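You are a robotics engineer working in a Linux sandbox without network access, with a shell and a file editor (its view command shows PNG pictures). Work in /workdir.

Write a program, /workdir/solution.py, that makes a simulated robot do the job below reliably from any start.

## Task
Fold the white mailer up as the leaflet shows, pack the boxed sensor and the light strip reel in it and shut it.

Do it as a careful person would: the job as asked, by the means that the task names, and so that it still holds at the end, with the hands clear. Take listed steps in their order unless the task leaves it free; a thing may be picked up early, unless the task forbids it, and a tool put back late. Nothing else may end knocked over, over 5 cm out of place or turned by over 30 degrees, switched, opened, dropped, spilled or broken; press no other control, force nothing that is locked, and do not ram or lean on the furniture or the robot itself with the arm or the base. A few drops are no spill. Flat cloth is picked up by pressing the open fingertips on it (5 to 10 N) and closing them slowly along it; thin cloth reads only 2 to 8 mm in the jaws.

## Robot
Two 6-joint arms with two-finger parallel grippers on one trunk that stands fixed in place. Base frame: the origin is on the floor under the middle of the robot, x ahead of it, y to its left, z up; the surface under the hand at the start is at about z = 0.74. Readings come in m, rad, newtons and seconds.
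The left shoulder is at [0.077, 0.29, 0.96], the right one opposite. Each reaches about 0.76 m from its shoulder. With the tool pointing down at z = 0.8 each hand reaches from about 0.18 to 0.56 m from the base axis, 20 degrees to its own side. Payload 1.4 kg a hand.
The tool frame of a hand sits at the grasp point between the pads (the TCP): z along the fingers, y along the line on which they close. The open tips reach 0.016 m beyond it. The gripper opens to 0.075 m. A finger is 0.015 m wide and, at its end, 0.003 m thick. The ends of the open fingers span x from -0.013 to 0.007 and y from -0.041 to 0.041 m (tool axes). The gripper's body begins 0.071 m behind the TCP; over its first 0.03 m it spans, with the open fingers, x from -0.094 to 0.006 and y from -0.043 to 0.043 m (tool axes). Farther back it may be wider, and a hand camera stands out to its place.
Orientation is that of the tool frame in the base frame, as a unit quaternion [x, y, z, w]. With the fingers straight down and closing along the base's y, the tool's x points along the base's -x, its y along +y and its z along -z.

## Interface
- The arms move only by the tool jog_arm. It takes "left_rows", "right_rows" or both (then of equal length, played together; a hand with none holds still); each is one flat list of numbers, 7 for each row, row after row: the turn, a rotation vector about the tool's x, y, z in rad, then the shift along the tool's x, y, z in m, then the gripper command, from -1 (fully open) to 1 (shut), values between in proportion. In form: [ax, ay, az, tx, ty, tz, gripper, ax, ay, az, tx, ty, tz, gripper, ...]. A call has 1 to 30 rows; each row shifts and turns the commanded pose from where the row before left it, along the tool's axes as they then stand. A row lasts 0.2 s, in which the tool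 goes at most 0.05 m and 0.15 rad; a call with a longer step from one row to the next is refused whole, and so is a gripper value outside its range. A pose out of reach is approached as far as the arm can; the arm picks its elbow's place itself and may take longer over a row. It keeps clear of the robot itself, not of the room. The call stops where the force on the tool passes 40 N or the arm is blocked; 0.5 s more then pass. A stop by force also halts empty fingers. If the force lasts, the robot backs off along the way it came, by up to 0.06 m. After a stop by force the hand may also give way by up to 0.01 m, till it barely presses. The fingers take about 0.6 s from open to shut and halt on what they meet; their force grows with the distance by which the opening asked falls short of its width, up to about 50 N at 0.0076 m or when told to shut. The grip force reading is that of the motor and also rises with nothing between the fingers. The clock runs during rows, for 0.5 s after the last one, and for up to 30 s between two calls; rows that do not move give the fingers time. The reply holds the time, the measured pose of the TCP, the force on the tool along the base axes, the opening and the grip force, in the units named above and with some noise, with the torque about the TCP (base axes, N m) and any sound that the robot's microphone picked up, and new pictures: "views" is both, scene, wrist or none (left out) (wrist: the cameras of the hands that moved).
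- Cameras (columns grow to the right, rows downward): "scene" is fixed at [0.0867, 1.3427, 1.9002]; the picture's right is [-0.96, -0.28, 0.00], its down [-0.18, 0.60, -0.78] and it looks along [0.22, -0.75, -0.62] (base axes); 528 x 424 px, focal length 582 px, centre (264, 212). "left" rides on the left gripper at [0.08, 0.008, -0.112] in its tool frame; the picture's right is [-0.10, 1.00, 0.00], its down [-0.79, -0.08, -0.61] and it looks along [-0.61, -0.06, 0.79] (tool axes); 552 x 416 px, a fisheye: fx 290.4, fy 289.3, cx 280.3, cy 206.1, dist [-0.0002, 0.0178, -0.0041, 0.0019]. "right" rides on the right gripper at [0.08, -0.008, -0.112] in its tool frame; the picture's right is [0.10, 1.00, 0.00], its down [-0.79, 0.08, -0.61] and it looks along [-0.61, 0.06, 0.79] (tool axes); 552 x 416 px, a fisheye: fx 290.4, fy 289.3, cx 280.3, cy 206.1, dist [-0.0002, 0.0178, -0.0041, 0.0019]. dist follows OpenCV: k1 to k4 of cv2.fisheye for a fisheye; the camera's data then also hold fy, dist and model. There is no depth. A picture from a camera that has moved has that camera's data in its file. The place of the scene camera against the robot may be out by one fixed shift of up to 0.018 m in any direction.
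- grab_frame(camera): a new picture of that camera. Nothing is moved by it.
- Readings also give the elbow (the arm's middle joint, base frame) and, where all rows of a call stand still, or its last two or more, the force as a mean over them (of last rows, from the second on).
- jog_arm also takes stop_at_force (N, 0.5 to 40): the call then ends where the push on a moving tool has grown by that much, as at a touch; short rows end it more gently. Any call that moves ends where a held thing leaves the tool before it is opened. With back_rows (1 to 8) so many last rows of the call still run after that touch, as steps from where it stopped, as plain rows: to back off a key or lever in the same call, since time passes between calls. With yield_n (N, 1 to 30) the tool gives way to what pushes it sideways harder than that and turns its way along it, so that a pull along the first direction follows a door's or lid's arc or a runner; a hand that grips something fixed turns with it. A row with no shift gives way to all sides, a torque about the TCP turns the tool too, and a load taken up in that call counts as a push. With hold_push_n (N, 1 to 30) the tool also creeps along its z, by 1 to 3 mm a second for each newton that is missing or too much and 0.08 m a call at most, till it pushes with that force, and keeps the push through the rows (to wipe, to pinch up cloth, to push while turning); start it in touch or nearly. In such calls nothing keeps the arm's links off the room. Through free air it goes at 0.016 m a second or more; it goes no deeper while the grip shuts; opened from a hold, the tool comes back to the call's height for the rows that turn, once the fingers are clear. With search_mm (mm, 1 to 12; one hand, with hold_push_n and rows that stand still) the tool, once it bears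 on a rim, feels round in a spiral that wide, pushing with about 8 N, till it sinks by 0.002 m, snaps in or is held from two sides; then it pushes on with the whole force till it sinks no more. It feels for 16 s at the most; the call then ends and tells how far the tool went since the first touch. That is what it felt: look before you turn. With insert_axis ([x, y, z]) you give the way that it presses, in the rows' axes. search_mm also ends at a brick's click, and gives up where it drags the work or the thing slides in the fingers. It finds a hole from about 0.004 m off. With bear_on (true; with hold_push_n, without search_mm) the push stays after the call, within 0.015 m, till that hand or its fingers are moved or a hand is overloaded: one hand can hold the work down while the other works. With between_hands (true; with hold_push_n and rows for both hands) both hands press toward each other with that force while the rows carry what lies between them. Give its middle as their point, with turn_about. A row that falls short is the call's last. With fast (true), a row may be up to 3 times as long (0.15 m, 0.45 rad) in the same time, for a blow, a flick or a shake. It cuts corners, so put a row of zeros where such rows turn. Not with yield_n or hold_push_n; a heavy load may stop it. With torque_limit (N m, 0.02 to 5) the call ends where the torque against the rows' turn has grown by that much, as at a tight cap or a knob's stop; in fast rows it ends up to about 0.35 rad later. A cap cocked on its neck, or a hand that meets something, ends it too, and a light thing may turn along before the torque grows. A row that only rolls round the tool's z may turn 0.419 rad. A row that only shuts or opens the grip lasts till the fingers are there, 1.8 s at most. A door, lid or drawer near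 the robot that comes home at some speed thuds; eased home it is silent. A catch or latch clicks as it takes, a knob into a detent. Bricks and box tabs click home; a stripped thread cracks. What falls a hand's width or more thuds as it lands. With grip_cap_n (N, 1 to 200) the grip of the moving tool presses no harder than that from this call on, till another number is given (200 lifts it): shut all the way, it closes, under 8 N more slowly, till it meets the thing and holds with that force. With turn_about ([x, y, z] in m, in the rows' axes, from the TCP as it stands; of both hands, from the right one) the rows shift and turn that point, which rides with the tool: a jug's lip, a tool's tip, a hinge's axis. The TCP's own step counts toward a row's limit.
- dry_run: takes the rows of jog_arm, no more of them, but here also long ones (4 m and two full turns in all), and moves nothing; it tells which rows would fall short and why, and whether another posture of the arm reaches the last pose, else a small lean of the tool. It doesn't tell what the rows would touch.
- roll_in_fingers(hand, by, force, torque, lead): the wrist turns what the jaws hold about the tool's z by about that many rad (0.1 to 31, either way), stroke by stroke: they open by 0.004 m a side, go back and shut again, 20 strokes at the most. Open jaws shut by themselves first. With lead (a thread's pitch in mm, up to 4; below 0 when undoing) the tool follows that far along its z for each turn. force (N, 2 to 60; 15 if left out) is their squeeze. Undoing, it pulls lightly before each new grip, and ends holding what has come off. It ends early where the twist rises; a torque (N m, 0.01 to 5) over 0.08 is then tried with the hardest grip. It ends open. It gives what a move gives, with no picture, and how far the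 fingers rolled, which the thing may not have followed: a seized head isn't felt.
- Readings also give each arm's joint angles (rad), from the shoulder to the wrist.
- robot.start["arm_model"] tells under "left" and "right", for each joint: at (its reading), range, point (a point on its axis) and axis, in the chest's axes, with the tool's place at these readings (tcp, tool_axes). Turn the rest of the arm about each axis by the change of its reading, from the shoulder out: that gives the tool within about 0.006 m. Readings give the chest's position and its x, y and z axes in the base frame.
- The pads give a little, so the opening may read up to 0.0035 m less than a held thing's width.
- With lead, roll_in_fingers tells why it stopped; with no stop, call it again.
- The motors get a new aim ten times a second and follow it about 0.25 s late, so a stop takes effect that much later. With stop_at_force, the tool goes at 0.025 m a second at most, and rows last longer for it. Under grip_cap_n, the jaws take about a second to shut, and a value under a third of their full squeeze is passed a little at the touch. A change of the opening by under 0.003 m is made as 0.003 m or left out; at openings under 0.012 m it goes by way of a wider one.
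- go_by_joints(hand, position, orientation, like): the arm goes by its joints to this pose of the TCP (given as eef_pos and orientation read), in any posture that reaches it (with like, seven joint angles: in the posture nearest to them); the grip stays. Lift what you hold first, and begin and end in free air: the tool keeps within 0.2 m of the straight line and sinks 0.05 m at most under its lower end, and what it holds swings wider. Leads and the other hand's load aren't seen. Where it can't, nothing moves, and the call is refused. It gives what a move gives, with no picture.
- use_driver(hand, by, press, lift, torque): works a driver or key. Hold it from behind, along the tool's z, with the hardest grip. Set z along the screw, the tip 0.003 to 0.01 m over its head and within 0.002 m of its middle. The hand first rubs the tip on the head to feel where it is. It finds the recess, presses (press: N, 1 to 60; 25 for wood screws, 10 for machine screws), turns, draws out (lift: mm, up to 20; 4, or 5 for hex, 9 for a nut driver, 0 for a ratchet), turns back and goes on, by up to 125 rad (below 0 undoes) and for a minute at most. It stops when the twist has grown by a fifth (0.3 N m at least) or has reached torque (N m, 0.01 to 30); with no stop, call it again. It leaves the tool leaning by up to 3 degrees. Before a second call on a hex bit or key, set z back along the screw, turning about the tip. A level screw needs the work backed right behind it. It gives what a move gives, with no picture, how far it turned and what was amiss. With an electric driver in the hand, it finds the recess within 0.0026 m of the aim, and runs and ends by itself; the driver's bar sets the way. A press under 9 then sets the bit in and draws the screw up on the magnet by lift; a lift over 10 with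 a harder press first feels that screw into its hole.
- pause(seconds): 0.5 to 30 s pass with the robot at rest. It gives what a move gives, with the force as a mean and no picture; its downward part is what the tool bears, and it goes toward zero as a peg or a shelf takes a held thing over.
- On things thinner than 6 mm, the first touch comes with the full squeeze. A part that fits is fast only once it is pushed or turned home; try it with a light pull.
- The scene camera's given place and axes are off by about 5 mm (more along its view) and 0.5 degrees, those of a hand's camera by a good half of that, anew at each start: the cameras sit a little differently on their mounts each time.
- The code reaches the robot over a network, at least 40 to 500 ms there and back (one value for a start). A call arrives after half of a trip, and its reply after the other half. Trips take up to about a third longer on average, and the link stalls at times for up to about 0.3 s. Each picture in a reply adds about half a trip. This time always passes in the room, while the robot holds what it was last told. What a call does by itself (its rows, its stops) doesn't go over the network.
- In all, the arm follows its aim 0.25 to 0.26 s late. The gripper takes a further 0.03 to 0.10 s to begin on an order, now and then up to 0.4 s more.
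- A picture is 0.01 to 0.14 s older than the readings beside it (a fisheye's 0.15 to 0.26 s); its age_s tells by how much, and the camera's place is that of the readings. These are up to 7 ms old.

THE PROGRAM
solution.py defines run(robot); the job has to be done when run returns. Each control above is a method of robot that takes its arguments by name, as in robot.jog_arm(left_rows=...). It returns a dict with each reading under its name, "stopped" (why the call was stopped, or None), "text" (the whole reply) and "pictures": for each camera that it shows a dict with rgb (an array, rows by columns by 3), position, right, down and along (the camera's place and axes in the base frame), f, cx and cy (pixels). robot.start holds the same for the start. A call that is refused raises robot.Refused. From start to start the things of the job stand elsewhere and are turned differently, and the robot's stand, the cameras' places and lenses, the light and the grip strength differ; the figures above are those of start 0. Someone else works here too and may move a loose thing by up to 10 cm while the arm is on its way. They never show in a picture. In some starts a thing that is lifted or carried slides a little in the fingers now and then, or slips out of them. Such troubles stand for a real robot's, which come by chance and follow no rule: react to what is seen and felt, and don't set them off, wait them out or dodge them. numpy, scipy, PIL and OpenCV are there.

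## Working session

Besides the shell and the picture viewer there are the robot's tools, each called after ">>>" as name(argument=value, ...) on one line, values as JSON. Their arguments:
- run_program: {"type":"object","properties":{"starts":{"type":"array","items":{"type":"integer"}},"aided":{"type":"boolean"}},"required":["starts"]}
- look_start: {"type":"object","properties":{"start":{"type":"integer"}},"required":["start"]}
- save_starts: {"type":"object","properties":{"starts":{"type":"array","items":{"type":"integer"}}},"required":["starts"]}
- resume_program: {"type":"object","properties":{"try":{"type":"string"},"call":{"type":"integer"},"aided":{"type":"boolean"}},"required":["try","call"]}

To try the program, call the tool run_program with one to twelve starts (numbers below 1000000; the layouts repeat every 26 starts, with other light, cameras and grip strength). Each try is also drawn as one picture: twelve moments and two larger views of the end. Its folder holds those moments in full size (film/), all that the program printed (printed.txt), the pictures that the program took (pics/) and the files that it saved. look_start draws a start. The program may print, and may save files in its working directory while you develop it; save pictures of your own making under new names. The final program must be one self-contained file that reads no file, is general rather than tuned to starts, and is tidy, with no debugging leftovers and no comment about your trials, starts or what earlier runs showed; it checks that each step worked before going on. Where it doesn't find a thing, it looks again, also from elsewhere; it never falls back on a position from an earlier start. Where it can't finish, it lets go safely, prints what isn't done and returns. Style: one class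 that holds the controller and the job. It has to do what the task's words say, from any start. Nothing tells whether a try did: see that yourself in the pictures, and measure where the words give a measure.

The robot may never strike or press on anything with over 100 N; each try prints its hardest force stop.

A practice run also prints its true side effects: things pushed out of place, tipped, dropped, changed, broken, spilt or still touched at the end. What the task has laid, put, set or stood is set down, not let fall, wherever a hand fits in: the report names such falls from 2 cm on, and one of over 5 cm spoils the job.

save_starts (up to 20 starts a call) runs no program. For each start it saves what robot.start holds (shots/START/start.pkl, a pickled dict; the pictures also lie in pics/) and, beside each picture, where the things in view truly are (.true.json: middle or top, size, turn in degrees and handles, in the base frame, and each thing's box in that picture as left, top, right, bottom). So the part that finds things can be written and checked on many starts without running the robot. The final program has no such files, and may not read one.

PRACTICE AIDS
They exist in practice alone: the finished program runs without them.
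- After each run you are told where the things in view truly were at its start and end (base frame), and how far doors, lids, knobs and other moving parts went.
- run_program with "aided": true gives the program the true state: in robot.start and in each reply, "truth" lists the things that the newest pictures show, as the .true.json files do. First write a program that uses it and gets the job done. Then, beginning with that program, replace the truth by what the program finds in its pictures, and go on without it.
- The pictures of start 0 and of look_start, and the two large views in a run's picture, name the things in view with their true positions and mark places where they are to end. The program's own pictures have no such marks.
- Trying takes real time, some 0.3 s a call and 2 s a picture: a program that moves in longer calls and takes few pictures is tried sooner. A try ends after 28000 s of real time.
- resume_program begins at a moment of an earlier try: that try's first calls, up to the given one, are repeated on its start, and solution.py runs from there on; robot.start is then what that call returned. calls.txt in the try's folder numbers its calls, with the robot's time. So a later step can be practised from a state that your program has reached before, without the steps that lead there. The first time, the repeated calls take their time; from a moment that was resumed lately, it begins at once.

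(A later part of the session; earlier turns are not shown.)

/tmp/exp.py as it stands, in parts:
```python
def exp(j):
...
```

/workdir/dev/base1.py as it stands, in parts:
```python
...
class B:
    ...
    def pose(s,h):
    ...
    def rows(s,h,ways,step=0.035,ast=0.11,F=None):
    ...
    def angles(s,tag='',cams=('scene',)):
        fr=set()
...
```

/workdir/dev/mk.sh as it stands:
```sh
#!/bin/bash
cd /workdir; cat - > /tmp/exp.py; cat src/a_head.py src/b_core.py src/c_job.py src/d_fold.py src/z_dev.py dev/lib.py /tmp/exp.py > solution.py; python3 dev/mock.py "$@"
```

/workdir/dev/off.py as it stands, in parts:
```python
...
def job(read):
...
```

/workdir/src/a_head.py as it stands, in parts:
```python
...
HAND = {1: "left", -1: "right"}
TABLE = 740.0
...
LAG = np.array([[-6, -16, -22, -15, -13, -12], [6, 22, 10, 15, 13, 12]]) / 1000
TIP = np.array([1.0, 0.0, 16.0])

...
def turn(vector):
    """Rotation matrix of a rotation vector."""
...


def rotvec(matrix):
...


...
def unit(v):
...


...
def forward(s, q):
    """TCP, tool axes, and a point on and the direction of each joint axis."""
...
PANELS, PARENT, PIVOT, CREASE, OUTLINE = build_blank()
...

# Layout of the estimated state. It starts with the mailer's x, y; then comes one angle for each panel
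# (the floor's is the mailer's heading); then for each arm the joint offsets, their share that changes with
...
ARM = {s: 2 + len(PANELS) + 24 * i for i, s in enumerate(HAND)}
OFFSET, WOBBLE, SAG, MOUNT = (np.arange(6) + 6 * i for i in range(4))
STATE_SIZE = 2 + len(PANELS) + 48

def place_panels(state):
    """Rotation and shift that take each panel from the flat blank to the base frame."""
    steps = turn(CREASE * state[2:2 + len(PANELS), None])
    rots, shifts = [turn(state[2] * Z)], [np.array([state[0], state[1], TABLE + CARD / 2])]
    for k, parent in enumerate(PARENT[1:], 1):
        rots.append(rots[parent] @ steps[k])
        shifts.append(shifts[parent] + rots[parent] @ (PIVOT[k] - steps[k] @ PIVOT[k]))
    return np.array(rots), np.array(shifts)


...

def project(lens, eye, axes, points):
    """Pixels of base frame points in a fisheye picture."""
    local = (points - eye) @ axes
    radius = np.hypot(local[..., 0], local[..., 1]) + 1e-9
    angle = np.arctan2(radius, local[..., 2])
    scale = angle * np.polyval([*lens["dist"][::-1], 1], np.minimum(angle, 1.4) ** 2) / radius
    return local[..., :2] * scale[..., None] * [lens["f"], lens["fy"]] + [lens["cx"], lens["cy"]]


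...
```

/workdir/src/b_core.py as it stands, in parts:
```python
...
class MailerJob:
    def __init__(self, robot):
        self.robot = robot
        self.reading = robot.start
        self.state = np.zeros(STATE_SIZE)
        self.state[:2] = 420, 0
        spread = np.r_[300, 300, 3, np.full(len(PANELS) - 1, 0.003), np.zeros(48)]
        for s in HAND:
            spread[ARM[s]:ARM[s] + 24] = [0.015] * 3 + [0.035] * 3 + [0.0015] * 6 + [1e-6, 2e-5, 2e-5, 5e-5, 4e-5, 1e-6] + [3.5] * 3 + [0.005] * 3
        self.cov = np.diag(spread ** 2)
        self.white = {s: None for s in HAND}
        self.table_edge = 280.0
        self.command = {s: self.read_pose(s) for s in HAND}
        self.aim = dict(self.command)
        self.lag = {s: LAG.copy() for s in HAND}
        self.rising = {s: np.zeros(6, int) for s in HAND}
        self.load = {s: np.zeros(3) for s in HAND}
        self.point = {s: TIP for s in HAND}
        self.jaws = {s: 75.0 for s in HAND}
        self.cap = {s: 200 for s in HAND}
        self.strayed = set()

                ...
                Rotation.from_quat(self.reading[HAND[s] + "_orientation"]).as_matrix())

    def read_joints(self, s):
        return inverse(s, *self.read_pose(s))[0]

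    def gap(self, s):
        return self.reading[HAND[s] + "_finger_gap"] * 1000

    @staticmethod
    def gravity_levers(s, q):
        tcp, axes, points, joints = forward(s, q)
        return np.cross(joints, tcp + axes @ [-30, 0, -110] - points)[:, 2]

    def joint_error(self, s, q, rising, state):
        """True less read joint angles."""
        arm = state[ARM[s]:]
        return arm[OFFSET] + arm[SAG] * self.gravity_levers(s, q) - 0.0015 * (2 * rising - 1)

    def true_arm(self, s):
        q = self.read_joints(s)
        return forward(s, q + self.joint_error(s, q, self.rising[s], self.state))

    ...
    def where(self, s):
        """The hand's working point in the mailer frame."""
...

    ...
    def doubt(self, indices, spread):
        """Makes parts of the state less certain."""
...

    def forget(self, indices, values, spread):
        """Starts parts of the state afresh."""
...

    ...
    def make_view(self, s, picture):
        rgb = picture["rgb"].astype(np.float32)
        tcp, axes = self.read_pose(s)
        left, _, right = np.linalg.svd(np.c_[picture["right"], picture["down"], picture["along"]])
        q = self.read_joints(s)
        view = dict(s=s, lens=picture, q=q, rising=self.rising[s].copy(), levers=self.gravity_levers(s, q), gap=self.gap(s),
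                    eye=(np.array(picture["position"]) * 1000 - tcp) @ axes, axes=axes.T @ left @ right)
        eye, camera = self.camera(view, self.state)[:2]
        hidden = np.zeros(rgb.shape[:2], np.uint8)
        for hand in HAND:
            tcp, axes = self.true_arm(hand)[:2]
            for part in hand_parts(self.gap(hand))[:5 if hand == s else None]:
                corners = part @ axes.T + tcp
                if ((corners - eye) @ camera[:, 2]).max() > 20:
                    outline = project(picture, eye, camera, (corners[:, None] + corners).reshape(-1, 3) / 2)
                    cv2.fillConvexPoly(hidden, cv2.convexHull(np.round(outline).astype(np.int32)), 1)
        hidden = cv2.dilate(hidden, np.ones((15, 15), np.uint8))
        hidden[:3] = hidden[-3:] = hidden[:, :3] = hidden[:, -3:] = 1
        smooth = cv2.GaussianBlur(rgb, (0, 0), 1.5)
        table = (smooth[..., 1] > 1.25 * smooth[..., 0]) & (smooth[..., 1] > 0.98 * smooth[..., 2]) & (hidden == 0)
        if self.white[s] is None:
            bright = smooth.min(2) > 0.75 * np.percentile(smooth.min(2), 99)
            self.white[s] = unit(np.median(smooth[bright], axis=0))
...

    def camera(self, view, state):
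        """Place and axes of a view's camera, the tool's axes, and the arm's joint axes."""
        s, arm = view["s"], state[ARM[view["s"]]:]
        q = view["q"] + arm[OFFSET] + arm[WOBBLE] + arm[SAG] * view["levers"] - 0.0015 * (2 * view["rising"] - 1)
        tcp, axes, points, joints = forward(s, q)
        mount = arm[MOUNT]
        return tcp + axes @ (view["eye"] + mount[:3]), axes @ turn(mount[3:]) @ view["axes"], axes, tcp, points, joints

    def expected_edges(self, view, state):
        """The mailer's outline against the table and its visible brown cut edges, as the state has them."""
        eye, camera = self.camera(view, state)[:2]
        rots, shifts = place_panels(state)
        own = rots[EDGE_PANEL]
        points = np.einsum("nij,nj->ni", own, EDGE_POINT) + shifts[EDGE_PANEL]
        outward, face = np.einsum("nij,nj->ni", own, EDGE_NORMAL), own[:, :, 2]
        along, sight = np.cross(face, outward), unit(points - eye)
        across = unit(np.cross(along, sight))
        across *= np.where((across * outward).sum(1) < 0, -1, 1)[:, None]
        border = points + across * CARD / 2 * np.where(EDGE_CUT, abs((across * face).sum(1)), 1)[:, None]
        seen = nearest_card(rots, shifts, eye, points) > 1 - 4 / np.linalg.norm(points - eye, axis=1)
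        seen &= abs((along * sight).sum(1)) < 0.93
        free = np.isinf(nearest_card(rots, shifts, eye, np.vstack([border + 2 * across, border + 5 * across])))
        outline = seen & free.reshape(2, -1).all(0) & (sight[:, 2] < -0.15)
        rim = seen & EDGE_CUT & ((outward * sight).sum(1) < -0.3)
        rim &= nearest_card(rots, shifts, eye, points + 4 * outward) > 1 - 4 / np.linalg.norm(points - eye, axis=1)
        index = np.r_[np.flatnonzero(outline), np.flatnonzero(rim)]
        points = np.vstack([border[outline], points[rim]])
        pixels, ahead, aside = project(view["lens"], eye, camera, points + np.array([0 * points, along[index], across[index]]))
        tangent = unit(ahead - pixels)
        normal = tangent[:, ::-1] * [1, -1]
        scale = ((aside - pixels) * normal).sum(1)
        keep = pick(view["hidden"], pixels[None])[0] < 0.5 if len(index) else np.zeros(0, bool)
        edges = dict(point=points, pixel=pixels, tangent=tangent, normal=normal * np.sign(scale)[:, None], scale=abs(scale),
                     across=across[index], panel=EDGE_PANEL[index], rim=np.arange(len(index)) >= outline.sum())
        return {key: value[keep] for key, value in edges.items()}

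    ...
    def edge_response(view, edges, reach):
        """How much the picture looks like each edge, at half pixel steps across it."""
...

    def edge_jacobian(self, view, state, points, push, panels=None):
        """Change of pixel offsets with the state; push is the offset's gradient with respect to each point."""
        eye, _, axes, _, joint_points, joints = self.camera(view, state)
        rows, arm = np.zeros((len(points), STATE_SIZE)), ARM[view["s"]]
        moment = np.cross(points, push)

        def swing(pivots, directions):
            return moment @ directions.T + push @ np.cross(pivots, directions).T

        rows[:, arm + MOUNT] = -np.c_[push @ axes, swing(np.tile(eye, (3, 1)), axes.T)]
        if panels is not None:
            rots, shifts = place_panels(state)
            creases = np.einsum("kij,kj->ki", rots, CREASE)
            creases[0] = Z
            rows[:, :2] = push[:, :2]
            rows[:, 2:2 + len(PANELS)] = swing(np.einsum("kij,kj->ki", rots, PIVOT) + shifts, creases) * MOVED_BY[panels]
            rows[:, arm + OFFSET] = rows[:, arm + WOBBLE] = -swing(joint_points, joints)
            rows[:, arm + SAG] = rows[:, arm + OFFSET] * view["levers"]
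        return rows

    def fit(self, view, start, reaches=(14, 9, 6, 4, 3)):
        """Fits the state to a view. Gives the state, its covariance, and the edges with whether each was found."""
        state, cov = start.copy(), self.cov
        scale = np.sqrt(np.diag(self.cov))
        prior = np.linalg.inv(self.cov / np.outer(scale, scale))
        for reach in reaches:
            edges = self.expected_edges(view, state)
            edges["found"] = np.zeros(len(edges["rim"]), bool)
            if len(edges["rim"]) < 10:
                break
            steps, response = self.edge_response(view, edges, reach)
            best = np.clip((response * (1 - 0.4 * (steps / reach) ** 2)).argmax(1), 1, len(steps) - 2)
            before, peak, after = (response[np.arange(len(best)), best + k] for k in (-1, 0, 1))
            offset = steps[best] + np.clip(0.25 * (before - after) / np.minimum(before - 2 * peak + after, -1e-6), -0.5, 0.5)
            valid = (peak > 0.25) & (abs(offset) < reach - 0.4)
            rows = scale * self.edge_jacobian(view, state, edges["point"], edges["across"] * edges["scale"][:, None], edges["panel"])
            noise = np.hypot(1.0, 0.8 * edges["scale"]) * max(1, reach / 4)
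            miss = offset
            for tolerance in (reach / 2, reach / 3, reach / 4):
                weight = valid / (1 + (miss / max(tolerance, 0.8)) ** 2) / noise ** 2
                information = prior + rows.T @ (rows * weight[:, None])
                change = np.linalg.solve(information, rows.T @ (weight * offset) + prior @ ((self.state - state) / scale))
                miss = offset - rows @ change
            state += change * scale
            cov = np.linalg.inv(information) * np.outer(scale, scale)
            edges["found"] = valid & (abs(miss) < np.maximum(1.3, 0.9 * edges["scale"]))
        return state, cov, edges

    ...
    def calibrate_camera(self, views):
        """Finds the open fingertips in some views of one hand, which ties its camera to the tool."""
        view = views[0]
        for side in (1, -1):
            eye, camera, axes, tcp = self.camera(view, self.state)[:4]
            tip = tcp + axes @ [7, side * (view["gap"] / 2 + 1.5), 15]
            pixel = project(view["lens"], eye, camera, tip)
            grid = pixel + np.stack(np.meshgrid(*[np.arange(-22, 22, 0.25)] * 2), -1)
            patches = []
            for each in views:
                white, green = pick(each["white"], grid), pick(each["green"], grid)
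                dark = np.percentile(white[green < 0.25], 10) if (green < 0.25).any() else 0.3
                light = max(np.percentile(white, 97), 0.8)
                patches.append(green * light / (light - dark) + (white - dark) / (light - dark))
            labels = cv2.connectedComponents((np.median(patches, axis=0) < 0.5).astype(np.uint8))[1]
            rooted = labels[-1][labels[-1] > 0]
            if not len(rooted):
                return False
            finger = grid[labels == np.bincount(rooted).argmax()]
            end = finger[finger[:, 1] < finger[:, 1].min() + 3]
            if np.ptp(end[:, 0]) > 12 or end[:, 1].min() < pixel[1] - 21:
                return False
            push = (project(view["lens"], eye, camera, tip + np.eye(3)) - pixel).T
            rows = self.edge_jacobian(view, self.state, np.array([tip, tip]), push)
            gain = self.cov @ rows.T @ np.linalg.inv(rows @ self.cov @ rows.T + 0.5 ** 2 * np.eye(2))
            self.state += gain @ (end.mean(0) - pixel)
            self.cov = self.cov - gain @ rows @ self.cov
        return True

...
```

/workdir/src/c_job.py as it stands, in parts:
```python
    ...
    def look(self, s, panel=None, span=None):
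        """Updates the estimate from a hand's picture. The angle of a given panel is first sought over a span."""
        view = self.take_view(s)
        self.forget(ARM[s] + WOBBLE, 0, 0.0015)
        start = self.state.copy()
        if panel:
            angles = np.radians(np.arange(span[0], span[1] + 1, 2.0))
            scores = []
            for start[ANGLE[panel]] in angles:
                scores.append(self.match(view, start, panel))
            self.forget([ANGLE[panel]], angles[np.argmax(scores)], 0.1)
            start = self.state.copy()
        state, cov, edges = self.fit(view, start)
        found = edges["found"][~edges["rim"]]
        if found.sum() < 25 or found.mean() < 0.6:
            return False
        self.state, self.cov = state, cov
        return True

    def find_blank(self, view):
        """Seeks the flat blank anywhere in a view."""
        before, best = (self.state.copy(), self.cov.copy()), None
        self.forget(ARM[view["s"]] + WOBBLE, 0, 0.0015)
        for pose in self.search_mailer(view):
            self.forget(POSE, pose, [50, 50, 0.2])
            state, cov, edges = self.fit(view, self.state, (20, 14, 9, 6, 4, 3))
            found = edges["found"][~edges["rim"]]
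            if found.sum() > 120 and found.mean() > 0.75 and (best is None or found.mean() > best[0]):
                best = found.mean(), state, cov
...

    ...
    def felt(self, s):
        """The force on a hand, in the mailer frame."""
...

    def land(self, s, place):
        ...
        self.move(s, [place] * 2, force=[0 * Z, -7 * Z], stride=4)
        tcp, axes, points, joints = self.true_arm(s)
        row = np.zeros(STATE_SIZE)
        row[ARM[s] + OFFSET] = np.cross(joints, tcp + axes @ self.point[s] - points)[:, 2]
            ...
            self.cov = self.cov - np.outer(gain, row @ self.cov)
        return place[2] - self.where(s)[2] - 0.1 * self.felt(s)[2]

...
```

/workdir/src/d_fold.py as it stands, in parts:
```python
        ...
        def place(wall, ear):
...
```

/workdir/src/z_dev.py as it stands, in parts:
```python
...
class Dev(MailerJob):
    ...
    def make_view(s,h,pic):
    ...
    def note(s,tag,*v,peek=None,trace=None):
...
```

>>> resume_program(try="054_start11", call=44, aided=true)

```text
start 11: the program ran to its end; ended at 270 s after 146 calls; force stops 0; side effects: none; picture: runs/062_start11/film.png
truly, at the start (base frame, m): white mailer middle [0.413, 0.002, 0.741], turned -74.0 degrees; boxed sensor middle [0.352, 0.436, 0.749], turned -175.0 degrees; white mailer inside top [0.417, 0.003, 0.743], turned -74.0 degrees; light strip reel middle [0.461, -0.386, 0.748], turned -156.0 degrees; white mailer right front ear middle [0.36, -0.132, 0.741], turned to -0.0 degrees (shut 90.0, open 0.0); white mailer right outer wall middle [0.447, -0.118, 0.741], turned to -0.0 degrees (shut 90.0, open 0.0); white mailer right wall top middle [0.456, -0.152, 0.741], turned to 0.0 degrees (shut 90.0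, open 0.0); white mailer right inner wall middle [0.465, -0.185, 0.741], turned to 0.0 degrees (shut 90.0, open 0.0); white mailer left inner wall middle [0.361, 0.189, 0.741], turned to 0.0 degrees (shut 90.0, open 0.0); white mailer left wall top middle [0.37, 0.156, 0.741], turned to 0.0 degrees (shut 90.0, open 0.0); white mailer front wall middle [0.329, -0.021, 0.741], turned to 0.0 degrees (shut 90.0, open 0.0); white mailer left outer wall middle [0.379, 0.123, 0.741], turned to -0.0 degrees (shut 90.0, open 0.0); white mailer left front ear middle [0.299, 0.09, 0.741], turned to -0.0 degrees (shut 90.0, open 0.0); white mailer left back ear middle [0.466, 0.136, 0.741], turned to 0.0 degrees (shut 90.0, open 0.0); white mailer right back ear middle [0.527, -0.085, 0.741], turned to 0.0 degrees (shut 90.0, open 0.0); white mailer back wall middle [0.498, 0.026, 0.741], turned to -0.0 degrees (shut 90.0, open 0.0)
truly, at the end (base frame, m): white mailer middle [0.396, -0.005, 0.742], turned -90.0 degrees; boxed sensor middle [0.352, 0.436, 0.749], turned -175.0 degrees; white mailer inside top [0.4, -0.005, 0.743], turned -90.0 degrees; light strip reel middle [0.461, -0.386, 0.748], turned -156.0 degrees; white mailer front wall middle [0.309, -0.005, 0.742], turned to 0.0 degrees (shut 90.0, open 0.0); white mailer left front ear middle [0.31, 0.11, 0.742], turned to 0.0 degrees (shut 90.0, open 0.0); white mailer left outer wall middle [0.396, 0.12, 0.742], turned to -0.0 degrees (shut 90.0, open 0.0); white mailer left wall top middle [0.396, 0.155, 0.742], turned to -0.0 degrees (shut 90.0, open 0.0); white mailer right front ear middle [0.31, -0.12, 0.742], turned to 0.0 degrees (shut 90.0, open 0.0); white mailer left inner wall middle [0.396, 0.19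, 0.741], turned to 0.0 degrees (shut 90.0, open 0.0); white mailer back wall middle [0.485, -0.004, 0.742], turned to -0.0 degrees (shut 90.0, open 0.0); white mailer right outer wall middle [0.397, -0.13, 0.742], turned to -0.0 degrees (shut 90.0, open 0.0); white mailer left back ear middle [0.483, 0.11, 0.742], turned to 0.0 degrees (shut 90.0, open 0.0); white mailer right wall top middle [0.397, -0.164, 0.742], turned to -0.0 degrees (shut 90.0, open 0.0); white mailer right back ear middle [0.483, -0.119, 0.742], turned to 0.0 degrees (shut 90.0, open 0.0); white mailer right inner wall middle [0.397, -0.199, 0.742], turned to 0.0 degrees (shut 90.0, open 0.0)
truly, parts that move: white mailer right front ear turns from 90 (shut) to 0 (open) degrees: -0 at the start, -0 to -0 on the way, 0 at the end; white mailer right outer wall turns from 90 (shut) to 0 (open) degrees: -0 at the start, -0 to -0 on the way, -0 at the end; white mailer right wall top turns from 90 (shut) to 0 (open) degrees: 0 at the start, 0 to 0 on the way, -0 at the end; white mailer right inner wall turns from 90 (shut) to 0 (open) degrees: 0 at the start, 0 to 0 on the way, 0 at the end; white mailer left inner wall turns from 90 (shut) to 0 (open) degrees: 0 at the start, 0 to 0 on the way, 0 at the end; white mailer left wall top turns from 90 (shut) to 0 (open) degrees: 0 at the start, 0 to 0 on the way, -0 at the end; white mailer front wall turns from 90 (shut) to 0 (open) degrees: 0 at the start, 0 to 0 on the way, 0 at the end; white mailer left outer wall turns from 90 (shut) to 0 (open) degrees: -0 at the start, -0 to -0 on the way, -0 at the end
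```

```bash
cd /workdir; cat dev/off.py
```

```text
import pickle,time,json,sys,glob,warnings
warnings.simplefilter('ignore')
exec(open('/workdir/src/a_head.py').read()+open('/workdir/src/b_core.py').read())
np.set_printoptions(precision=1,suppress=True,linewidth=200)
class R: pass
def job(read):
    r=R(); r.start=read; return MailerJob(r)
def overlay(v,e,k=2,crop=None):
    im=(255*(v['lens']['rgb']/255.)**0.7).astype(np.uint8)[...,::-1]; im=cv2.resize(im,None,fx=k,fy=k,interpolation=cv2.INTER_CUBIC)
    for p,f,r in zip(e['pixel'],e['found'],e['rim']):
        cv2.circle(im,tuple(((p+0.5)*k-0.5).round().astype(int).tolist()),1,((255,0,0) if r else (0,255,255)) if f else ((255,0,255) if r else (0,0,255)),-1)
    return im if crop is None else im[int(crop[1]*k):int(crop[3]*k),int(crop[0]*k):int(crop[2]*k)]
```

```bash
cd /workdir; cat > /tmp/cal1.py <<'E'
exec(open('/workdir/dev/off.py').read())
S=pickle.load(open(glob.glob('/workdir/runs/062*')[0]+'/shots.pkl','rb'))
out=[]
for i,sh in enumerate(S):
    s=1 if sh['cam']=='left' else -1
    j=job(sh['read']); j.state=sh['state'].copy(); j.rising=sh['rising']; j.white=sh['white']
    j.state[:3]=396.4,-4.7,np.radians(0.1); j.state[3:2+len(PANELS)]=0
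    j.cov=np.eye(STATE_SIZE)*1e-14; j.forget(ARM[s]+WOBBLE,0,0.03)
    v=j.make_view(s,sh['pic'])
    st,cov,e=j.fit(v,j.state,(30,20,14,9,6,4,3,3))
    f=e['found'][~e['rim']]
    idx=ARM[s]+WOBBLE
    eye,cam,axes,tcp,P,J=j.camera(v,st); e0=j.camera(v,j.state)
    L=np.cross(J,tcp+axes@TIP-P); sig=np.sqrt(np.diag(L.T@cov[np.ix_(idx,idx)]@L))
    d=tcp+axes@TIP-(e0[3]+e0[2]@TIP)
    print(i,s,f.sum(),'%.2f'%f.mean(),d,sig,np.degrees(rotvec(axes@e0[2].T)))
    out.append(dict(s=s,q=v['q'],rising=v['rising'],eye=eye,cam=cam,info=np.linalg.inv(cov[np.ix_(idx,idx)]),P=P,J=J,n=f.sum(),fr=f.mean(),veye=v['eye'],vaxes=v['axes'],state=j.state.copy(),read=sh['read']))
pickle.dump(out,open('/tmp/cal.pkl','wb'))
for s in HAND: print(s,(j.state[ARM[s]:ARM[s]+24].reshape(4,6)*[[1000],[1000],[1e6],[1]]).round(3).tolist())
E
python3 /tmp/cal1.py | awk 'NR%2==0 || NR>71'
```

```text
1 1 98 0.92 [-2.8 -2.7 -1.3] [0.5 0.7 0.6] [ 1.  -0.7  0.3]
3 1 170 0.97 [-0.2 -1.6 -0.3] [0.3 0.6 0.2] [ 0.6 -0.5 -0.3]
5 1 242 0.98 [-2.2 -6.2  0.7] [0.3 0.4 0.5] [ 0.3  0.2 -0.3]
7 1 121 0.92 [-3.1 -4.   0.2] [0.5 0.6 0.7] [ 1.2 -0.7  0.4]
9 1 175 0.99 [-0.7 -1.9 -2. ] [0.3 0.7 0.8] [ 0.3 -0.8 -0.4]
11 1 150 0.96 [-5.4 -2.   5.5] [0.7 0.5 1.4] [1.  0.2 0.3]
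13 1 143 0.96 [-3.1 -2.1 -1.3] [0.4 0.4 0.5] [ 0.6 -0.8 -0. ]
15 1 191 0.98 [-1.  -4.5  1. ] [0.8 0.8 0.5] [ 0.6 -0.3 -0.1]
17 1 169 0.88 [-2.4 -1.  -0.2] [0.8 1.6 0.4] [ 0.5 -0.4 -0.5]
19 1 186 0.98 [-3.6 -4.5  2.6] [1.3 0.3 1.3] [ 0.5 -0.4 -0.2]
21 1 218 0.98 [-0.6 -4.1  0.2] [0.3 0.4 0.5] [ 0.2 -0.4  0.1]
23 1 163 0.96 [-4.3 -2.7  3. ] [0.4 0.4 0.9] [ 0.8 -0.4  0. ]
25 1 215 0.97 [-1.  -5.1  1. ] [0.3 0.5 0.4] [ 0.4  0.1 -0. ]
27 1 168 0.98 [-2.7 -3.6 -0.5] [0.6 1.  0.7] [ 0.8 -0.8 -0. ]
29 1 194 0.97 [-3.  -3.5  1.9] [0.4 0.4 0.8] [ 0.6 -0.5  0.2]
31 1 129 0.97 [-2.3 -2.2 -0.1] [0.5 0.6 0.3] [ 0.5 -0.5 -0.3]
33 1 243 0.98 [-1.6 -5.4  0.5] [0.3 0.5 0.5] [ 0.4 -0.  -0.3]
35 1 184 0.97 [-3.2 -4.   0.4] [0.6 1.  0.4] [ 0.6 -0.4 -0.1]
37 -1 91 0.97 [-0.8 -3.2 -3.2] [0.4 0.8 1.5] [-1.  -0.5 -0.2]
39 -1 148 0.95 [-2.2 -2.4 -2. ] [0.4 0.9 0.6] [-0.5 -0.8 -0.2]
41 -1 118 0.99 [-1.4 -8.  -3.3] [0.8 1.4 0.8] [-0.8 -0.9 -0.7]
43 -1 124 0.98 [ 1.7 -7.  -2.6] [0.5 1.2 0.5] [-0.7 -1.3 -0.9]
45 -1 180 0.98 [-3.6 -2.2 -0.1] [0.3 0.7 0.4] [-0.7 -0.8 -0.1]
47 -1 170 0.98 [-1.1 -8.4 -2. ] [0.4 0.7 0.3] [-0.8 -1.2 -0.4]
49 -1 182 0.99 [-2.1 -5.5 -1.2] [0.3 0.7 0.3] [-1.2 -0.8 -0.8]
51 -1 78 0.92 [  0.6 -11.2   0.7] [0.7 2.1 1. ] [-0.4 -0.3  0.1]
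53 -1 114 0.98 [-2.2 -6.8  1.4] [0.7 0.3 1.3] [-0.1 -0.7 -1. ]
55 -1 158 0.98 [-5.2 -5.8 -0.5] [0.6 0.5 1. ] [-0.4 -0.4 -0.2]
57 -1 139 0.95 [-5.2 -5.2  6.2] [0.6 0.5 1.3] [-0.6 -0.1 -0.2]
59 -1 190 0.98 [-3.7 -5.5 -0.5] [0.5 0.3 0.7] [-0.1 -0.3 -0.8]
61 -1 127 1.00 [-2.2 -3.  -3.9] [0.6 0.9 1.4] [-0.9 -0.3 -0.5]
63 -1 105 0.98 [-3.  -9.6 -2. ] [0.7 1.1 0.8] [-0.7 -0.9 -0.5]
65 -1 209 0.98 [-2.1 -7.8 -0.4] [0.3 0.5 0.4] [-0.8 -0.6 -0.5]
67 -1 251 0.98 [-4.8 -2.7  1.5] [0.4 0.3 0.6] [-0.2 -0.2 -0.5]
69 -1 130 0.96 [-6.2 -4.6 -0.9] [0.4 0.6 0.5] [ 0.3  0.2 -1. ]
71 -1 126 1.00 [-2.2 -2.7 -2.9] [0.8 1.1 1.2] [-1.1 -0.5 -0.3]
1 [[11.98, -7.479, 2.631, -19.847, 32.262, -44.373], [-0.027, -0.883, -0.666, -0.169, -0.401, 0.085], [0.0, -11.146, -15.743, -7.733, -3.621, -0.002], [2.033, 2.36, -2.114, -0.009, -0.001, 0.0]]
-1 [[15.246, -12.116, 8.604, -41.816, -0.625, -7.617], [0.0, 0.0, 0.0, 0.0, 0.0, 0.0], [0.0, -12.34, -15.536, -19.817, -3.539, -0.002], [-2.168, 3.239, 7.176, 0.005, 0.001, 0.002]]
```

```bash
cd /workdir; cat > /tmp/cal2.py <<'E'
exec(open('/workdir/dev/off.py').read())
from scipy.optimize import least_squares
D=[d for d in pickle.load(open('/tmp/cal.pkl','rb')) if d['fr']>0.85 and d['n']>70]
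np.set_printoptions(precision=2,suppress=True,linewidth=200)
def levers(s,q):
    tcp,axes,P,J=forward(s,q); return np.cross(J,tcp+axes@[-30,0,-110]-P)[:,2]
def lev2(s,q):
    tcp,axes,P,J=forward(s,q); return np.cross(J,(P[2]+P[3])/2-P)[:,2]*[1,1,1,0,0,0]
groups={'off':(6,0.03),'mt':(3,3.5),'mr':(3,0.005),'sag':(6,5e-5),'back':(6,0.003),'gsign':(6,0.005),'gear':(6,0.01),'sag2':(6,3e-5),'base':(3,3),'baser':(3,0.005),'sin':(6,0.005),'cos':(6,0.005),'len':(3,2)}
def run(use):
  for s in HAND:
    DD=[d for d in D if d['s']==s]
    def unpack(x):
        P={k:np.zeros(n) for k,(n,_) in groups.items()}; i=0
        for k in use: n,sg=groups[k]; P[k]=x[i:i+n]*sg; i+=n
        return P
    def errs(x):
        P=unpack(x); out=[]
        for d in DD:
            q=d['q']; L=d.setdefault('L',levers(s,q)); L2=d.setdefault('L2',lev2(s,q))
            qq=q+P['off']+P['sag']*L+P['sag2']*L2+P['back']*(2*d['rising']-1)+P['gsign']*np.tanh(L/10)+P['gear']*(q-[0,0.5,1.5,0.5,1.57,0])+P['sin']*np.sin(2*q)+P['cos']*np.cos(2*q)
            tcp,axes,PP,JJ=forward(s,qq)
            tcp=tcp+P['len'][0]*unit(PP[2]-PP[1])+P['len'][1]*unit(PP[3]-PP[2])+P['len'][2]*unit(PP[4]-PP[3])
            eye=tcp+axes@(d['veye']+P['mt']); cam=axes@turn(P['mr'])@d['vaxes']
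            Rb=turn(P['baser']); eye=Rb@(eye-[400,0,740])+[400,0,740]+P['base']; cam=Rb@cam
            w=rotvec(cam@d['cam'].T); v=eye-d['eye']
            Jm=np.vstack([np.cross(d['J'],d['eye']-d['P']).T,d['J'].T]); dq=np.linalg.solve(Jm,np.r_[v,w])
            out.append((dq,v+np.cross(w,tcp+axes@TIP-eye),d))
        return out
    def res(x):
        r=[np.linalg.cholesky(np.linalg.inv(np.linalg.inv(d['info'])+0.0007**2*np.eye(6))).T@dq for dq,_,d in errs(x)]
        return np.r_[np.ravel(r),x]
    n=sum(groups[k][0] for k in use); o=least_squares(res,np.zeros(n),loss='soft_l1',f_scale=2)
    E=errs(o.x); tip=np.array([e[1] for e in E]); P=unpack(o.x)
    print(s,use[3:],'cost %.0f'%o.cost,'tip rms',tip.std(0),'dq',1000*np.array([e[0] for e in E]).std(0))
    if use is full or use is base: [print('    ',k,P[k]*(1 if k in('mt','base','len') else 1e6 if 'sag' in k else 1000)) for k in use]
base=['off','mt','mr','sag','back']; full=base+['base','baser','gsign']
for u in (base,base+['base'],base+['base','baser'],base+['gsign'],base+['gear'],base+['sag2'],base+['len'],full): run(u)
E
python3 /tmp/cal2.py
```

```text
1 ['sag', 'back'] cost 562 tip rms [1.69 1.84 1.71] dq [ 5.44 11.08 14.46 10.93  6.23  7.82]
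     off [ 21.33 -19.99  -7.44 -12.3   37.5  -42.76]
     mt [1.99 2.56 0.99]
     mr [-5.45 -5.97 -0.07]
     sag [   0.    -22.82  -60.6    -2.12 -231.12  -18.9 ]
     back [-2.4  -0.76 -0.72 -3.62 -1.92 -3.25]
-1 ['sag', 'back'] cost 574 tip rms [1.58 1.81 2.29] dq [ 6.52 11.08 13.61 10.11  8.3   7.12]
     off [  7.42 -33.98  33.3  -52.98   7.14  -8.29]
     mt [-2.85  2.84  5.68]
     mr [ 1.05 -5.06 -0.58]
     sag [   0.    -35.14  -36.53   46.22  -98.24 -290.7 ]
     back [-1.52 -2.67 -2.39 -2.44 -3.29 -5.06]
1 ['sag', 'back', 'base'] cost 316 tip rms [1.21 1.25 1.85] dq [ 4.31  8.15 18.4  16.93  5.69  7.48]
-1 ['sag', 'back', 'base'] cost 484 tip rms [1.14 1.41 2.29] dq [4.91 6.72 9.56 9.31 7.68 5.77]
1 ['sag', 'back', 'base', 'baser'] cost 239 tip rms [1.26 1.14 1.39] dq [ 4.51  8.88 17.82 15.84  5.9   7.17]
-1 ['sag', 'back', 'base', 'baser'] cost 238 tip rms [0.95 1.32 1.18] dq [ 3.84  6.16 12.54 10.63  5.65  4.83]
1 ['sag', 'back', 'gsign'] cost 546 tip rms [1.63 1.82 1.67] dq [ 5.56 11.05 14.57 11.57  6.29  7.95]
-1 ['sag', 'back', 'gsign'] cost 545 tip rms [1.56 1.78 2.31] dq [ 6.69 10.56 12.79 10.12  8.35  6.45]
1 ['sag', 'back', 'gear'] cost 497 tip rms [1.62 1.83 1.73] dq [ 5.46 11.37 14.63 11.99  6.37  7.66]
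-1 ['sag', 'back', 'gear'] cost 526 tip rms [1.2  1.68 2.28] dq [ 6.08  9.82 10.3   8.93  8.13  7.23]
1 ['sag', 'back', 'sag2'] cost 553 tip rms [1.67 1.89 1.67] dq [ 5.48 10.99 14.52 10.94  6.21  7.87]
-1 ['sag', 'back', 'sag2'] cost 571 tip rms [1.53 1.81 2.25] dq [ 6.58 10.91 13.18  9.87  8.38  7.19]
1 ['sag', 'back', 'len'] cost 488 tip rms [1.77 1.79 1.67] dq [ 5.27 11.41 15.71 12.54  6.23  7.57]
-1 ['sag', 'back', 'len'] cost 480 tip rms [1.05 1.82 2.24] dq [ 5.94 10.1  13.48 11.16  7.66  6.76]
1 ['sag', 'back', 'base', 'baser', 'gsign'] cost 224 tip rms [1.2  1.14 1.35] dq [ 4.4   8.61 17.02 15.01  5.88  6.97]
     off [ 12.66  16.84 -19.6   -9.47  37.15 -51.5 ]
     mt [ 1.19  3.24 -1.69]
     mr [-1.34 -3.33  0.27]
     sag [   0.     -1.94  -35.64   26.71 -123.57   -2.24]
     back [-2.27 -1.2  -0.51 -2.54 -2.19 -4.46]
     base [-1.72 -4.59  4.  ]
     baser [  0.94 -16.05   4.96]
     gsign [ 0.   -0.45  0.52 -3.71 -1.16  0.02]
-1 ['sag', 'back', 'base', 'baser', 'gsign'] cost 225 tip rms [0.97 1.31 1.18] dq [ 3.77  6.22 12.52 10.51  5.35  4.76]
     off [  1.58  17.42  -7.67 -30.66  -1.97  -8.98]
     mt [-3.66  2.44  6.01]
     mr [-0.97 -0.54 -0.8 ]
     sag [ -0.    -9.07 -23.3  -54.09   2.15  -5.6 ]
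     back [-1.58 -0.87 -0.58 -3.49 -3.44 -4.7 ]
     base [-2.27 -0.58  5.13]
     baser [ -2.88 -30.48  -1.11]
     gsign [ 0.   -0.47  0.21 -0.16 -3.46 -3.81]
```

```bash
cd /workdir; cat > /tmp/cal3.py <<'E'
exec(open('/workdir/dev/off.py').read())
np.set_printoptions(precision=2,suppress=True,linewidth=200)
S=pickle.load(open(glob.glob('/workdir/runs/062*')[0]+'/shots.pkl','rb'))
D=pickle.load(open('/tmp/cal.pkl','rb'))
for sh,d in zip(S,D):
    s=d['s']; j=job(sh['read']); j.state=d['state'].copy(); j.rising=sh['rising']; j.white=sh['white']
    j.cov=np.eye(STATE_SIZE)*1e-14; j.forget(ARM[s]+WOBBLE,0,0.03)
    v=j.make_view(s,sh['pic']); st,cov,e=j.fit(v,j.state,(30,20,14,9,6,4,3,3))
    e=j.expected_edges(v,st); steps,resp=j.edge_response(v,e,4); best=np.clip(resp.argmax(1),1,len(steps)-2)
    b,p,a=(resp[np.arange(len(best)),best+k] for k in(-1,0,1)); off=steps[best]+np.clip(0.25*(b-a)/np.minimum(b-2*p+a,-1e-6),-.5,.5)
    ok=(p>0.3)&(abs(off)<3.5)&~e['rim']
    d.update(pt=e['point'][ok],obs=(e['pixel']+off[:,None]*e['normal'])[ok],nrm=e['normal'][ok],scale=e['scale'][ok],across=e['across'][ok],panel=e['panel'][ok],lens={k:sh['pic'][k] for k in('f','fy','cx','cy','dist')},off=off[ok])
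pickle.dump(D,open('/tmp/cal2.pkl','wb'))
E
python3 /tmp/cal3.py; cat > /tmp/cal4.py <<'E'
exec(open('/workdir/dev/off.py').read())
np.set_printoptions(precision=2,suppress=True,linewidth=200)
D=[d for d in pickle.load(open('/tmp/cal2.pkl','rb')) if d['fr']>0.85 and d['n']>70]
C=np.array([396.4,-4.7,741.5])
names=['f%','fy%','cx','cy','k1','k2','sx%','biaspx','biasmm']; sg=np.array([1,0.5,3,3,0.02,0.02,1,0.5,1])
def r(d,pose,g):
    L=dict(d['lens']); L['f']*=1+g[0]/100; L['fy']*=1+(g[0]+g[1])/100; L['cx']+=g[2]; L['cy']+=g[3]; L['dist']=np.add(L['dist'],[g[4],g[5],0,0])
    P=C+(d['pt']-C)*[1+g[6]/100,1,1]+g[8]*d['across']
    return (((project(L,d['eye']+pose[:3],turn(pose[3:])@d['cam'],P)-d['obs'])*d['nrm']).sum(1)+g[7])/np.hypot(0.5,0.3*d['scale'])
for s in HAND:
    DD=[d for d in D if d['s']==s]; g=np.zeros(9); poses=np.zeros((len(DD),6))
    for it in range(6):
        H=np.diag(1/sg**2); b=-g/sg**2; keep=[]; allr=[]
        for d,p in zip(DD,poses):
            r0=r(d,p,g); w=1/(1+(r0/1.5)**2); allr+=list(r0)
            A=np.array([(r(d,p+e*1e-5,g)-r0)/1e-5 for e in np.eye(6)]).T; B=np.array([(r(d,p,g+e*1e-5)-r0)/1e-5 for e in np.eye(9)]).T
            U=np.linalg.inv(A.T@(A*w[:,None])); W=A.T@(B*w[:,None]); ga=-A.T@(w*r0)
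            H+=B.T@(B*w[:,None])-W.T@U@W; b+=-B.T@(w*r0)-W.T@U@ga; keep.append((U,W,ga))
        dg=np.linalg.solve(H,b); g+=dg
        for p,(U,W,ga) in zip(poses,keep): p+=U@(ga-W@dg)
        if it in(0,5): print(s,'rms',np.std(allr).round(2),np.median(np.abs(allr)).round(2))
    print(dict(zip(names,g.round(3))),np.sqrt(np.diag(np.linalg.inv(H))).round(3).tolist())
    for d,p in zip(DD,poses): d['res']=r(d,p,g)*np.hypot(0.5,0.3*d['scale'])/d['scale']; d['eye']=d['eye']+p[:3]; d['cam']=turn(p[3:])@d['cam']
    print('pose change',poses.mean(0)*[1,1,1,1e3,1e3,1e3],poses.std(0)*[1,1,1,1e3,1e3,1e3])
pickle.dump(D,open('/tmp/cal.pkl','wb'))
# residual along outline
P=np.vstack([d['pt'] for d in D])-C; R_=np.concatenate([d['res'] for d in D]); A=np.vstack([d['across'] for d in D]); K=np.concatenate([d['panel'] for d in D])
for k in set(K):
    o=[]
    for nm,u in(('+x',X),('-x',-X),('+y',Y),('-y',-Y)):
        m=(K==k)&(unit(A[:,:2])@u[:2]>0.8)
        if m.sum()>30: o.append('%s %.1f(%d)'%(nm,-np.median(R_[m]),m.sum()))
    print(PANELS[k],*o)
E
python3 /tmp/cal4.py; sed -i 's/^for u in .*/for u in (base+["base"],base+["base","baser"],full): run(u)/; s/if use is full or use is base/if use is full/' /tmp/cal2.py; python3 /tmp/cal2.py
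```

```text
1 rms 0.85 0.43
1 rms 0.75 0.34
{'f%': np.float64(-0.811), 'fy%': np.float64(-0.194), 'cx': np.float64(0.073), 'cy': np.float64(-3.065), 'k1': np.float64(-0.005), 'k2': np.float64(0.003), 'sx%': np.float64(0.128), 'biaspx': np.float64(-0.149), 'biasmm': np.float64(0.567)} [0.101, 0.055, 0.588, 0.356, 0.002, 0.001, 0.049, 0.086, 0.089]
pose change [ 0.69 -0.99 -1.98  3.61  2.66 -0.02] [1.57 1.48 1.3  7.18 5.66 2.88]
-1 rms 0.82 0.42
-1 rms 0.75 0.37
{'f%': np.float64(-0.71), 'fy%': np.float64(-0.002), 'cx': np.float64(0.615), 'cy': np.float64(-2.498), 'k1': np.float64(0.002), 'k2': np.float64(-0.002), 'sx%': np.float64(0.374), 'biaspx': np.float64(-0.117), 'biasmm': np.float64(0.145)} [0.099, 0.062, 0.585, 0.439, 0.002, 0.001, 0.048, 0.092, 0.092]
pose change [ 0.24  0.78 -1.73 -2.12  1.71  1.25] [0.93 1.46 1.31 5.38 4.31 2.89]
front -x -0.1(549)
back
lid +x 0.1(91) +y 0.8(84) -y 0.9(89)
tuck +x -0.0(1199) +y 0.1(362) -y 0.2(351)
('front ear', 1) -x -0.0(206) +y 0.1(155)
('back ear', 1) +x -0.0(500) +y 0.2(367)
('outer', 1) +x -0.0(126) -x 0.1(54) +y -0.0(52)
('top', 1) +x -0.1(42)
('inner', 1) +x 0.1(468) -x 0.3(282) +y 0.0(524)
('wing', 1) +x -0.0(547) -x 0.0(202) +y -0.1(574)
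('front ear', -1) -x -0.1(146) -y -0.1(147)
('back ear', -1) +x -0.1(475) -y 0.2(330)
('outer', -1) +x -0.0(115) -x 0.1(63) -y 0.0(44)
('top', -1) +x 0.0(37)
('inner', -1) +x 0.1(424) -x 0.2(256) -y 0.0(518)
('wing', -1) +x -0.0(528) -x 0.0(197) -y -0.1(583)
1 ['sag', 'back', 'base'] cost 287 tip rms [1.09 1.16 1.54] dq [ 4.1   8.12 14.66 12.27  5.33  6.97]
-1 ['sag', 'back', 'base'] cost 494 tip rms [1.16 1.22 2.27] dq [ 3.74 12.21 20.63 16.18  5.61  6.21]
1 ['sag', 'back', 'base', 'baser'] cost 226 tip rms [1.11 1.07 1.01] dq [ 4.38  7.67 13.28 11.18  5.85  6.92]
-1 ['sag', 'back', 'base', 'baser'] cost 250 tip rms [0.92 1.19 0.83] dq [ 3.84  7.37 12.76 11.02  5.95  5.42]
1 ['sag', 'back', 'base', 'baser', 'gsign'] cost 215 tip rms [1.08 1.08 0.98] dq [ 4.28  7.77 13.43 11.16  5.71  6.7 ]
     off [ 12.94  23.07 -19.35 -14.71  38.46 -51.59]
     mt [0.25 3.16 0.39]
     mr [-2.32  3.13  0.31]
     sag [  0.    13.91 -31.88  24.75  -6.58   1.64]
     back [-2.27 -1.27 -0.58 -2.42 -2.18 -4.26]
     base [-3.58 -3.65  2.94]
     baser [ 5.58 -9.52  5.96]
     gsign [-0.   -0.6   0.51 -2.8  -1.66  1.9 ]
-1 ['sag', 'back', 'base', 'baser', 'gsign'] cost 237 tip rms [0.95 1.19 0.86] dq [ 3.86  7.33 12.8  11.08  5.63  5.44]
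     off [  0.98  20.72  -7.9  -34.06  -1.01  -9.79]
     mt [-3.7   3.01  7.69]
     mr [-2.02  3.99 -0.89]
     sag [ -0.     0.13 -22.46 -33.39  49.16  -4.51]
     back [-1.57 -0.78 -0.52 -3.57 -3.37 -4.72]
     base [-3.61 -0.95  4.15]
     baser [ -7.82 -26.74  -1.62]
     gsign [ 0.   -0.54  0.22 -0.56 -3.36 -3.44]
```

```bash
cd /workdir; cp -r src /tmp/src_before_est; python3 - <<'E'
p='src/a_head.py'; t=open(p).read()
a=t.index("# Layout of the estimated state."); b=t.index("def place_panels")
t=t[:a]+'''# Layout of the estimated state. It starts with the mailer's x, y; then comes one angle for each panel (the floor's
# is the mailer's heading); then for each arm the joint offsets, their share that holds only near the last posture,
# the sag of the joints under gravity, the shift and turn of the arm's stand and of its camera, and the lens's errors.
ANGLE = {name: 2 + k for k, name in enumerate(PANELS)}
POSE = [0, 1, 2]
OFFSET, WOBBLE, SAG, STAND, MOUNT = (np.arange(6) + 6 * i for i in range(5))
JOINTS, LENS = np.arange(24), np.arange(30, 33)
ARM_SPREAD = np.r_[[0.015] * 3, [0.035] * 3, [0.002] * 3, [0.004] * 3, 1e-6, 2e-5, 2e-5, 4e-5, 4e-5, 1e-6,
                   2, 2, 3, 0.006, 0.015, 0.003, [3.5] * 3, [0.005] * 3, 0.006, 1, 2]
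ARM = {s: 2 + len(PANELS) + len(ARM_SPREAD) * i for i, s in enumerate(HAND)}
STATE_SIZE = 2 + len(PANELS) + 2 * len(ARM_SPREAD)


'''+t[b:]
t=t.replace("TIP = np.array","BACKLASH = np.array([2, 1, 0.6, 3, 3, 4.5]) / 1000\nTIP = np.array")
t=t.replace('''    return local[..., :2] * scale[..., None] * [lens["f"], lens["fy"]] + [lens["cx"], lens["cy"]]''','''    return local[..., :2] * scale[..., None] * lens["focus"] + lens["centre"]''')
open(p,'w').write(t)

p='src/b_core.py'; t=open(p).read()
a=t.index("        spread = np.r_[300"); b=t.index("        self.white =")
t=t[:a]+'''        self.cov = np.diag(np.r_[300, 300, 3, np.full(len(PANELS) - 1, 0.003), ARM_SPREAD, ARM_SPREAD] ** 2)
        self.last_posture = {s: np.zeros(6) for s in HAND}
'''+t[b:]
a=t.index("    @staticmethod\n    def gravity_levers"); b=t.index("    def true_arm")
t=t[:a]+'''    def nearness(self, s, q):
        """How much of what was learnt at the last posture still holds at this one."""
        return np.exp(-np.linalg.norm(q - self.last_posture[s]) / 0.6)

    def error_basis(self, s, q):
        """Change of the true joint angles with the first entries of the arm's state."""
        tcp, axes, points, joints = forward(s, q)
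        levers = np.cross(joints, tcp + axes @ [-30, 0, -110] - points)[:, 2]
        motion = np.r_[np.cross(joints, [400, 0, TABLE] - points).T / 300, joints.T]
        stand = np.linalg.solve(motion.T @ motion + 1e-3 * np.eye(6), motion.T) / [300, 300, 300, 1, 1, 1]
        return np.c_[np.eye(6), self.nearness(s, q) * np.eye(6), np.diag(levers), stand]

    def joint_error(self, s, q, rising, state):
        """True less read joint angles."""
        return self.error_basis(s, q) @ state[ARM[s] + JOINTS] - BACKLASH * (2 * rising - 1)

    def arrive(self, s, q):
        """Carries the share of the joint errors that depends on the posture over to a new one."""
        keep, local = 0.9 * self.nearness(s, q), ARM[s] + WOBBLE
        self.state[local] *= keep
        self.cov[local, :] *= keep
        self.cov[:, local] *= keep
        self.doubt(local, ARM_SPREAD[WOBBLE] * np.sqrt(1 - keep ** 2))
        self.last_posture[s] = q

    def learn(self, rows, misses, noise):
        """Kalman update with measurements that depend on the state by these rows."""
        gain = self.cov @ rows.T @ np.linalg.inv(rows @ self.cov @ rows.T + noise ** 2 * np.eye(len(rows)))
        self.state += gain @ misses
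        self.cov = self.cov - gain @ rows @ self.cov

'''+t[b:]
t=t.replace('''        view = dict(s=s, lens=picture, q=q, rising=self.rising[s].copy(), levers=self.gravity_levers(s, q), gap=self.gap(s),''','''        view = dict(s=s, picture=picture, q=q, rising=self.rising[s].copy(), gap=self.gap(s),''')
t=t.replace('''        eye, camera = self.camera(view, self.state)[:2]
        hidden = np''','''        lens, eye, camera = self.camera(view, self.state)[:3]
        hidden = np''')
t=t.replace("project(picture, eye, camera, (corners","project(lens, eye, camera, (corners")
a=t.index("    def camera(self"); b=t.index("    def expected_edges")
t=t[:a]+'''    def camera(self, view, state):
        """Lens, place and axes of a view's camera, the tool's axes and place, and the arm's joint axes."""
        s, picture = view["s"], view["picture"]
        tcp, axes, points, joints = forward(s, view["q"] + self.joint_error(s, view["q"], view["rising"], state))
        mount, optics = state[ARM[s] + MOUNT], state[ARM[s] + LENS]
        lens = dict(dist=picture["dist"], focus=np.array([picture["f"], picture["fy"]]) * (1 + optics[0]),
                    centre=[picture["cx"], picture["cy"]] + optics[1:])
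        return lens, tcp + axes @ (view["eye"] + mount[:3]), axes @ turn(mount[3:]) @ view["axes"], axes, tcp, points, joints

'''+t[b:]
t=t.replace('''        eye, camera = self.camera(view, state)[:2]
        rots''','''        lens, eye, camera = self.camera(view, state)[:3]
        rots''')
t=t.replace('project(view["lens"], eye','project(lens, eye')
t=t.replace('''    def edge_jacobian(self, view, state, points, push, panels=None):
        """Change of pixel offsets with the state; push is the offset's gradient with respect to each point."""
        eye, _, axes, _, joint_points, joints = self.camera(view, state)''','''    def edge_jacobian(self, view, state, points, normals, push, panels=None):
        """Change with the state of where points show, along pixel normals; push is its gradient with respect to each point."""
        lens, eye, camera, axes, _, joint_points, joints = self.camera(view, state)''')
t=t.replace('''        if panels is not None:
            rots''','''        rows[:, arm + LENS] = np.c_[((project(lens, eye, camera, points) - lens["centre"]) * normals).sum(1), normals]
        if panels is not None:
            rots''')
t=t.replace('''            rows[:, arm + OFFSET] = rows[:, arm + WOBBLE] = -swing(joint_points, joints)
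            rows[:, arm + SAG] = rows[:, arm + OFFSET] * view["levers"]
''','''            rows[:, arm + JOINTS] = -swing(joint_points, joints) @ self.error_basis(view["s"], view["q"])
''')
t=t.replace('''edges["point"], edges["across"] * edges["scale"][:, None], edges["panel"])''','''edges["point"], edges["normal"],
                                              edges["across"] * edges["scale"][:, None], edges["panel"])''')
t=t.replace("eye, camera, axes, tcp = self.camera(view, self.state)[:4]","lens, eye, camera, axes, tcp = self.camera(view, self.state)[:5]")
a=t.index("            rows = self.edge_jacobian(view, self.state, np.array([tip, tip])"); b=t.index("        return True\n\n    def table_map")
t=t[:a]+'''            self.learn(self.edge_jacobian(view, self.state, np.array([tip, tip]), np.eye(2), push), end.mean(0) - pixel, 0.5)
'''+t[b:]
t=t.replace('''        eye, camera = self.camera(view, self.state)[:2]
        pixels = project(lens, eye, camera, np.stack''','''        pixels = project(*self.camera(view, self.state)[:3], np.stack''')
open(p,'w').write(t)

p='src/c_job.py'; t=open(p).read()
t=t.replace("        self.forget(ARM[s] + WOBBLE, 0, 0.0015)\n",'        self.arrive(s, view["q"])\n')
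t=t.replace('''self.forget(ARM[view["s"]] + WOBBLE, 0, 0.0015)''','''self.arrive(view["s"], view["q"])''')
a=t.index("        tcp, axes, points, joints = self.true_arm(s)\n        row"); b=t.index("        return place[2] - self.where(s)[2]")
t=t[:a]+'''        self.arrive(s, self.read_joints(s))
        tcp, axes, points, joints = self.true_arm(s)
        row = np.zeros((1, STATE_SIZE))
        row[0, ARM[s] + JOINTS] = np.cross(joints, tcp + axes @ self.point[s] - points)[:, 2] @ self.error_basis(s, self.last_posture[s])
        miss = place[2] - self.where(s)[2] - 0.1 * self.felt(s)[2]
        self.note("land", miss, self.felt(s), np.sqrt(row @ self.cov @ row.T).item())
        if self.felt(s)[2] > 3 and abs(miss) < 8:
            self.learn(row, [miss], 0.6)
'''+t[b:]
open(p,'w').write(t)
t=open('dev/off.py').read().replace("v['lens']['rgb']","v['picture']['rgb']"); open('dev/off.py','w').write(t)
E
grep -n "gravity_levers\|\"lens\"\|WOBBLE" src/*.py | cut -c1-140; ls runs/049*/ ; for r in 028 029 033 048 049 050; do python3 -c "
import pickle,glob
S=pickle.load(open(glob.glob('/workdir/runs/$r*')[0]+'/shots.pkl','rb')); print('$r',[(s['tag'],s['cam'][0]) for s in S[:9]])"; done
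```

```text
src/a_head.py:178:OFFSET, WOBBLE, SAG, STAND, MOUNT = (np.arange(6) + 6 * i for i in range(5))
src/b_core.py:56:        keep, local = 0.9 * self.nearness(s, q), ARM[s] + WOBBLE
src/b_core.py:60:        self.doubt(local, ARM_SPREAD[WOBBLE] * np.sqrt(1 - keep ** 2))
calls.txt
film
film.png
pics
printed.txt
shots.pkl
solution.py
028 [('2', 'l'), ('3', 'r'), ('5', 'l'), ('6', 'r'), ('8', 'l'), ('9', 'r'), ('11', 'l'), ('12', 'r'), ('22', 'l')]
029 [('2', 'l'), ('3', 'r'), ('5', 'l'), ('6', 'r'), ('8', 'l'), ('9', 'r'), ('11', 'l'), ('12', 'r'), ('25', 'l')]
033 [('2', 'l'), ('3', 'r'), ('5', 'l'), ('6', 'r'), ('8', 'l'), ('9', 'r'), ('11', 'l'), ('12', 'r'), ('17', 'l')]
048 [('382', 'r'), ('383', 'l'), ('386', 'l'), ('387', 'r'), ('389', 'l'), ('390', 'r'), ('393', 'r'), ('395', 'r'), ('397', 'r')]
049 [('32', 'l'), ('33', 'r'), ('38', 'r'), ('48', 'r'), ('51', 'r'), ('52', 'r'), ('58', 'l'), ('71', 'l'), ('74', 'l')]
050 [('37', 'l'), ('38', 'r'), ('44', 'r'), ('55', 'r'), ('58', 'r'), ('64', 'l'), ('77', 'l'), ('80', 'l')]
```

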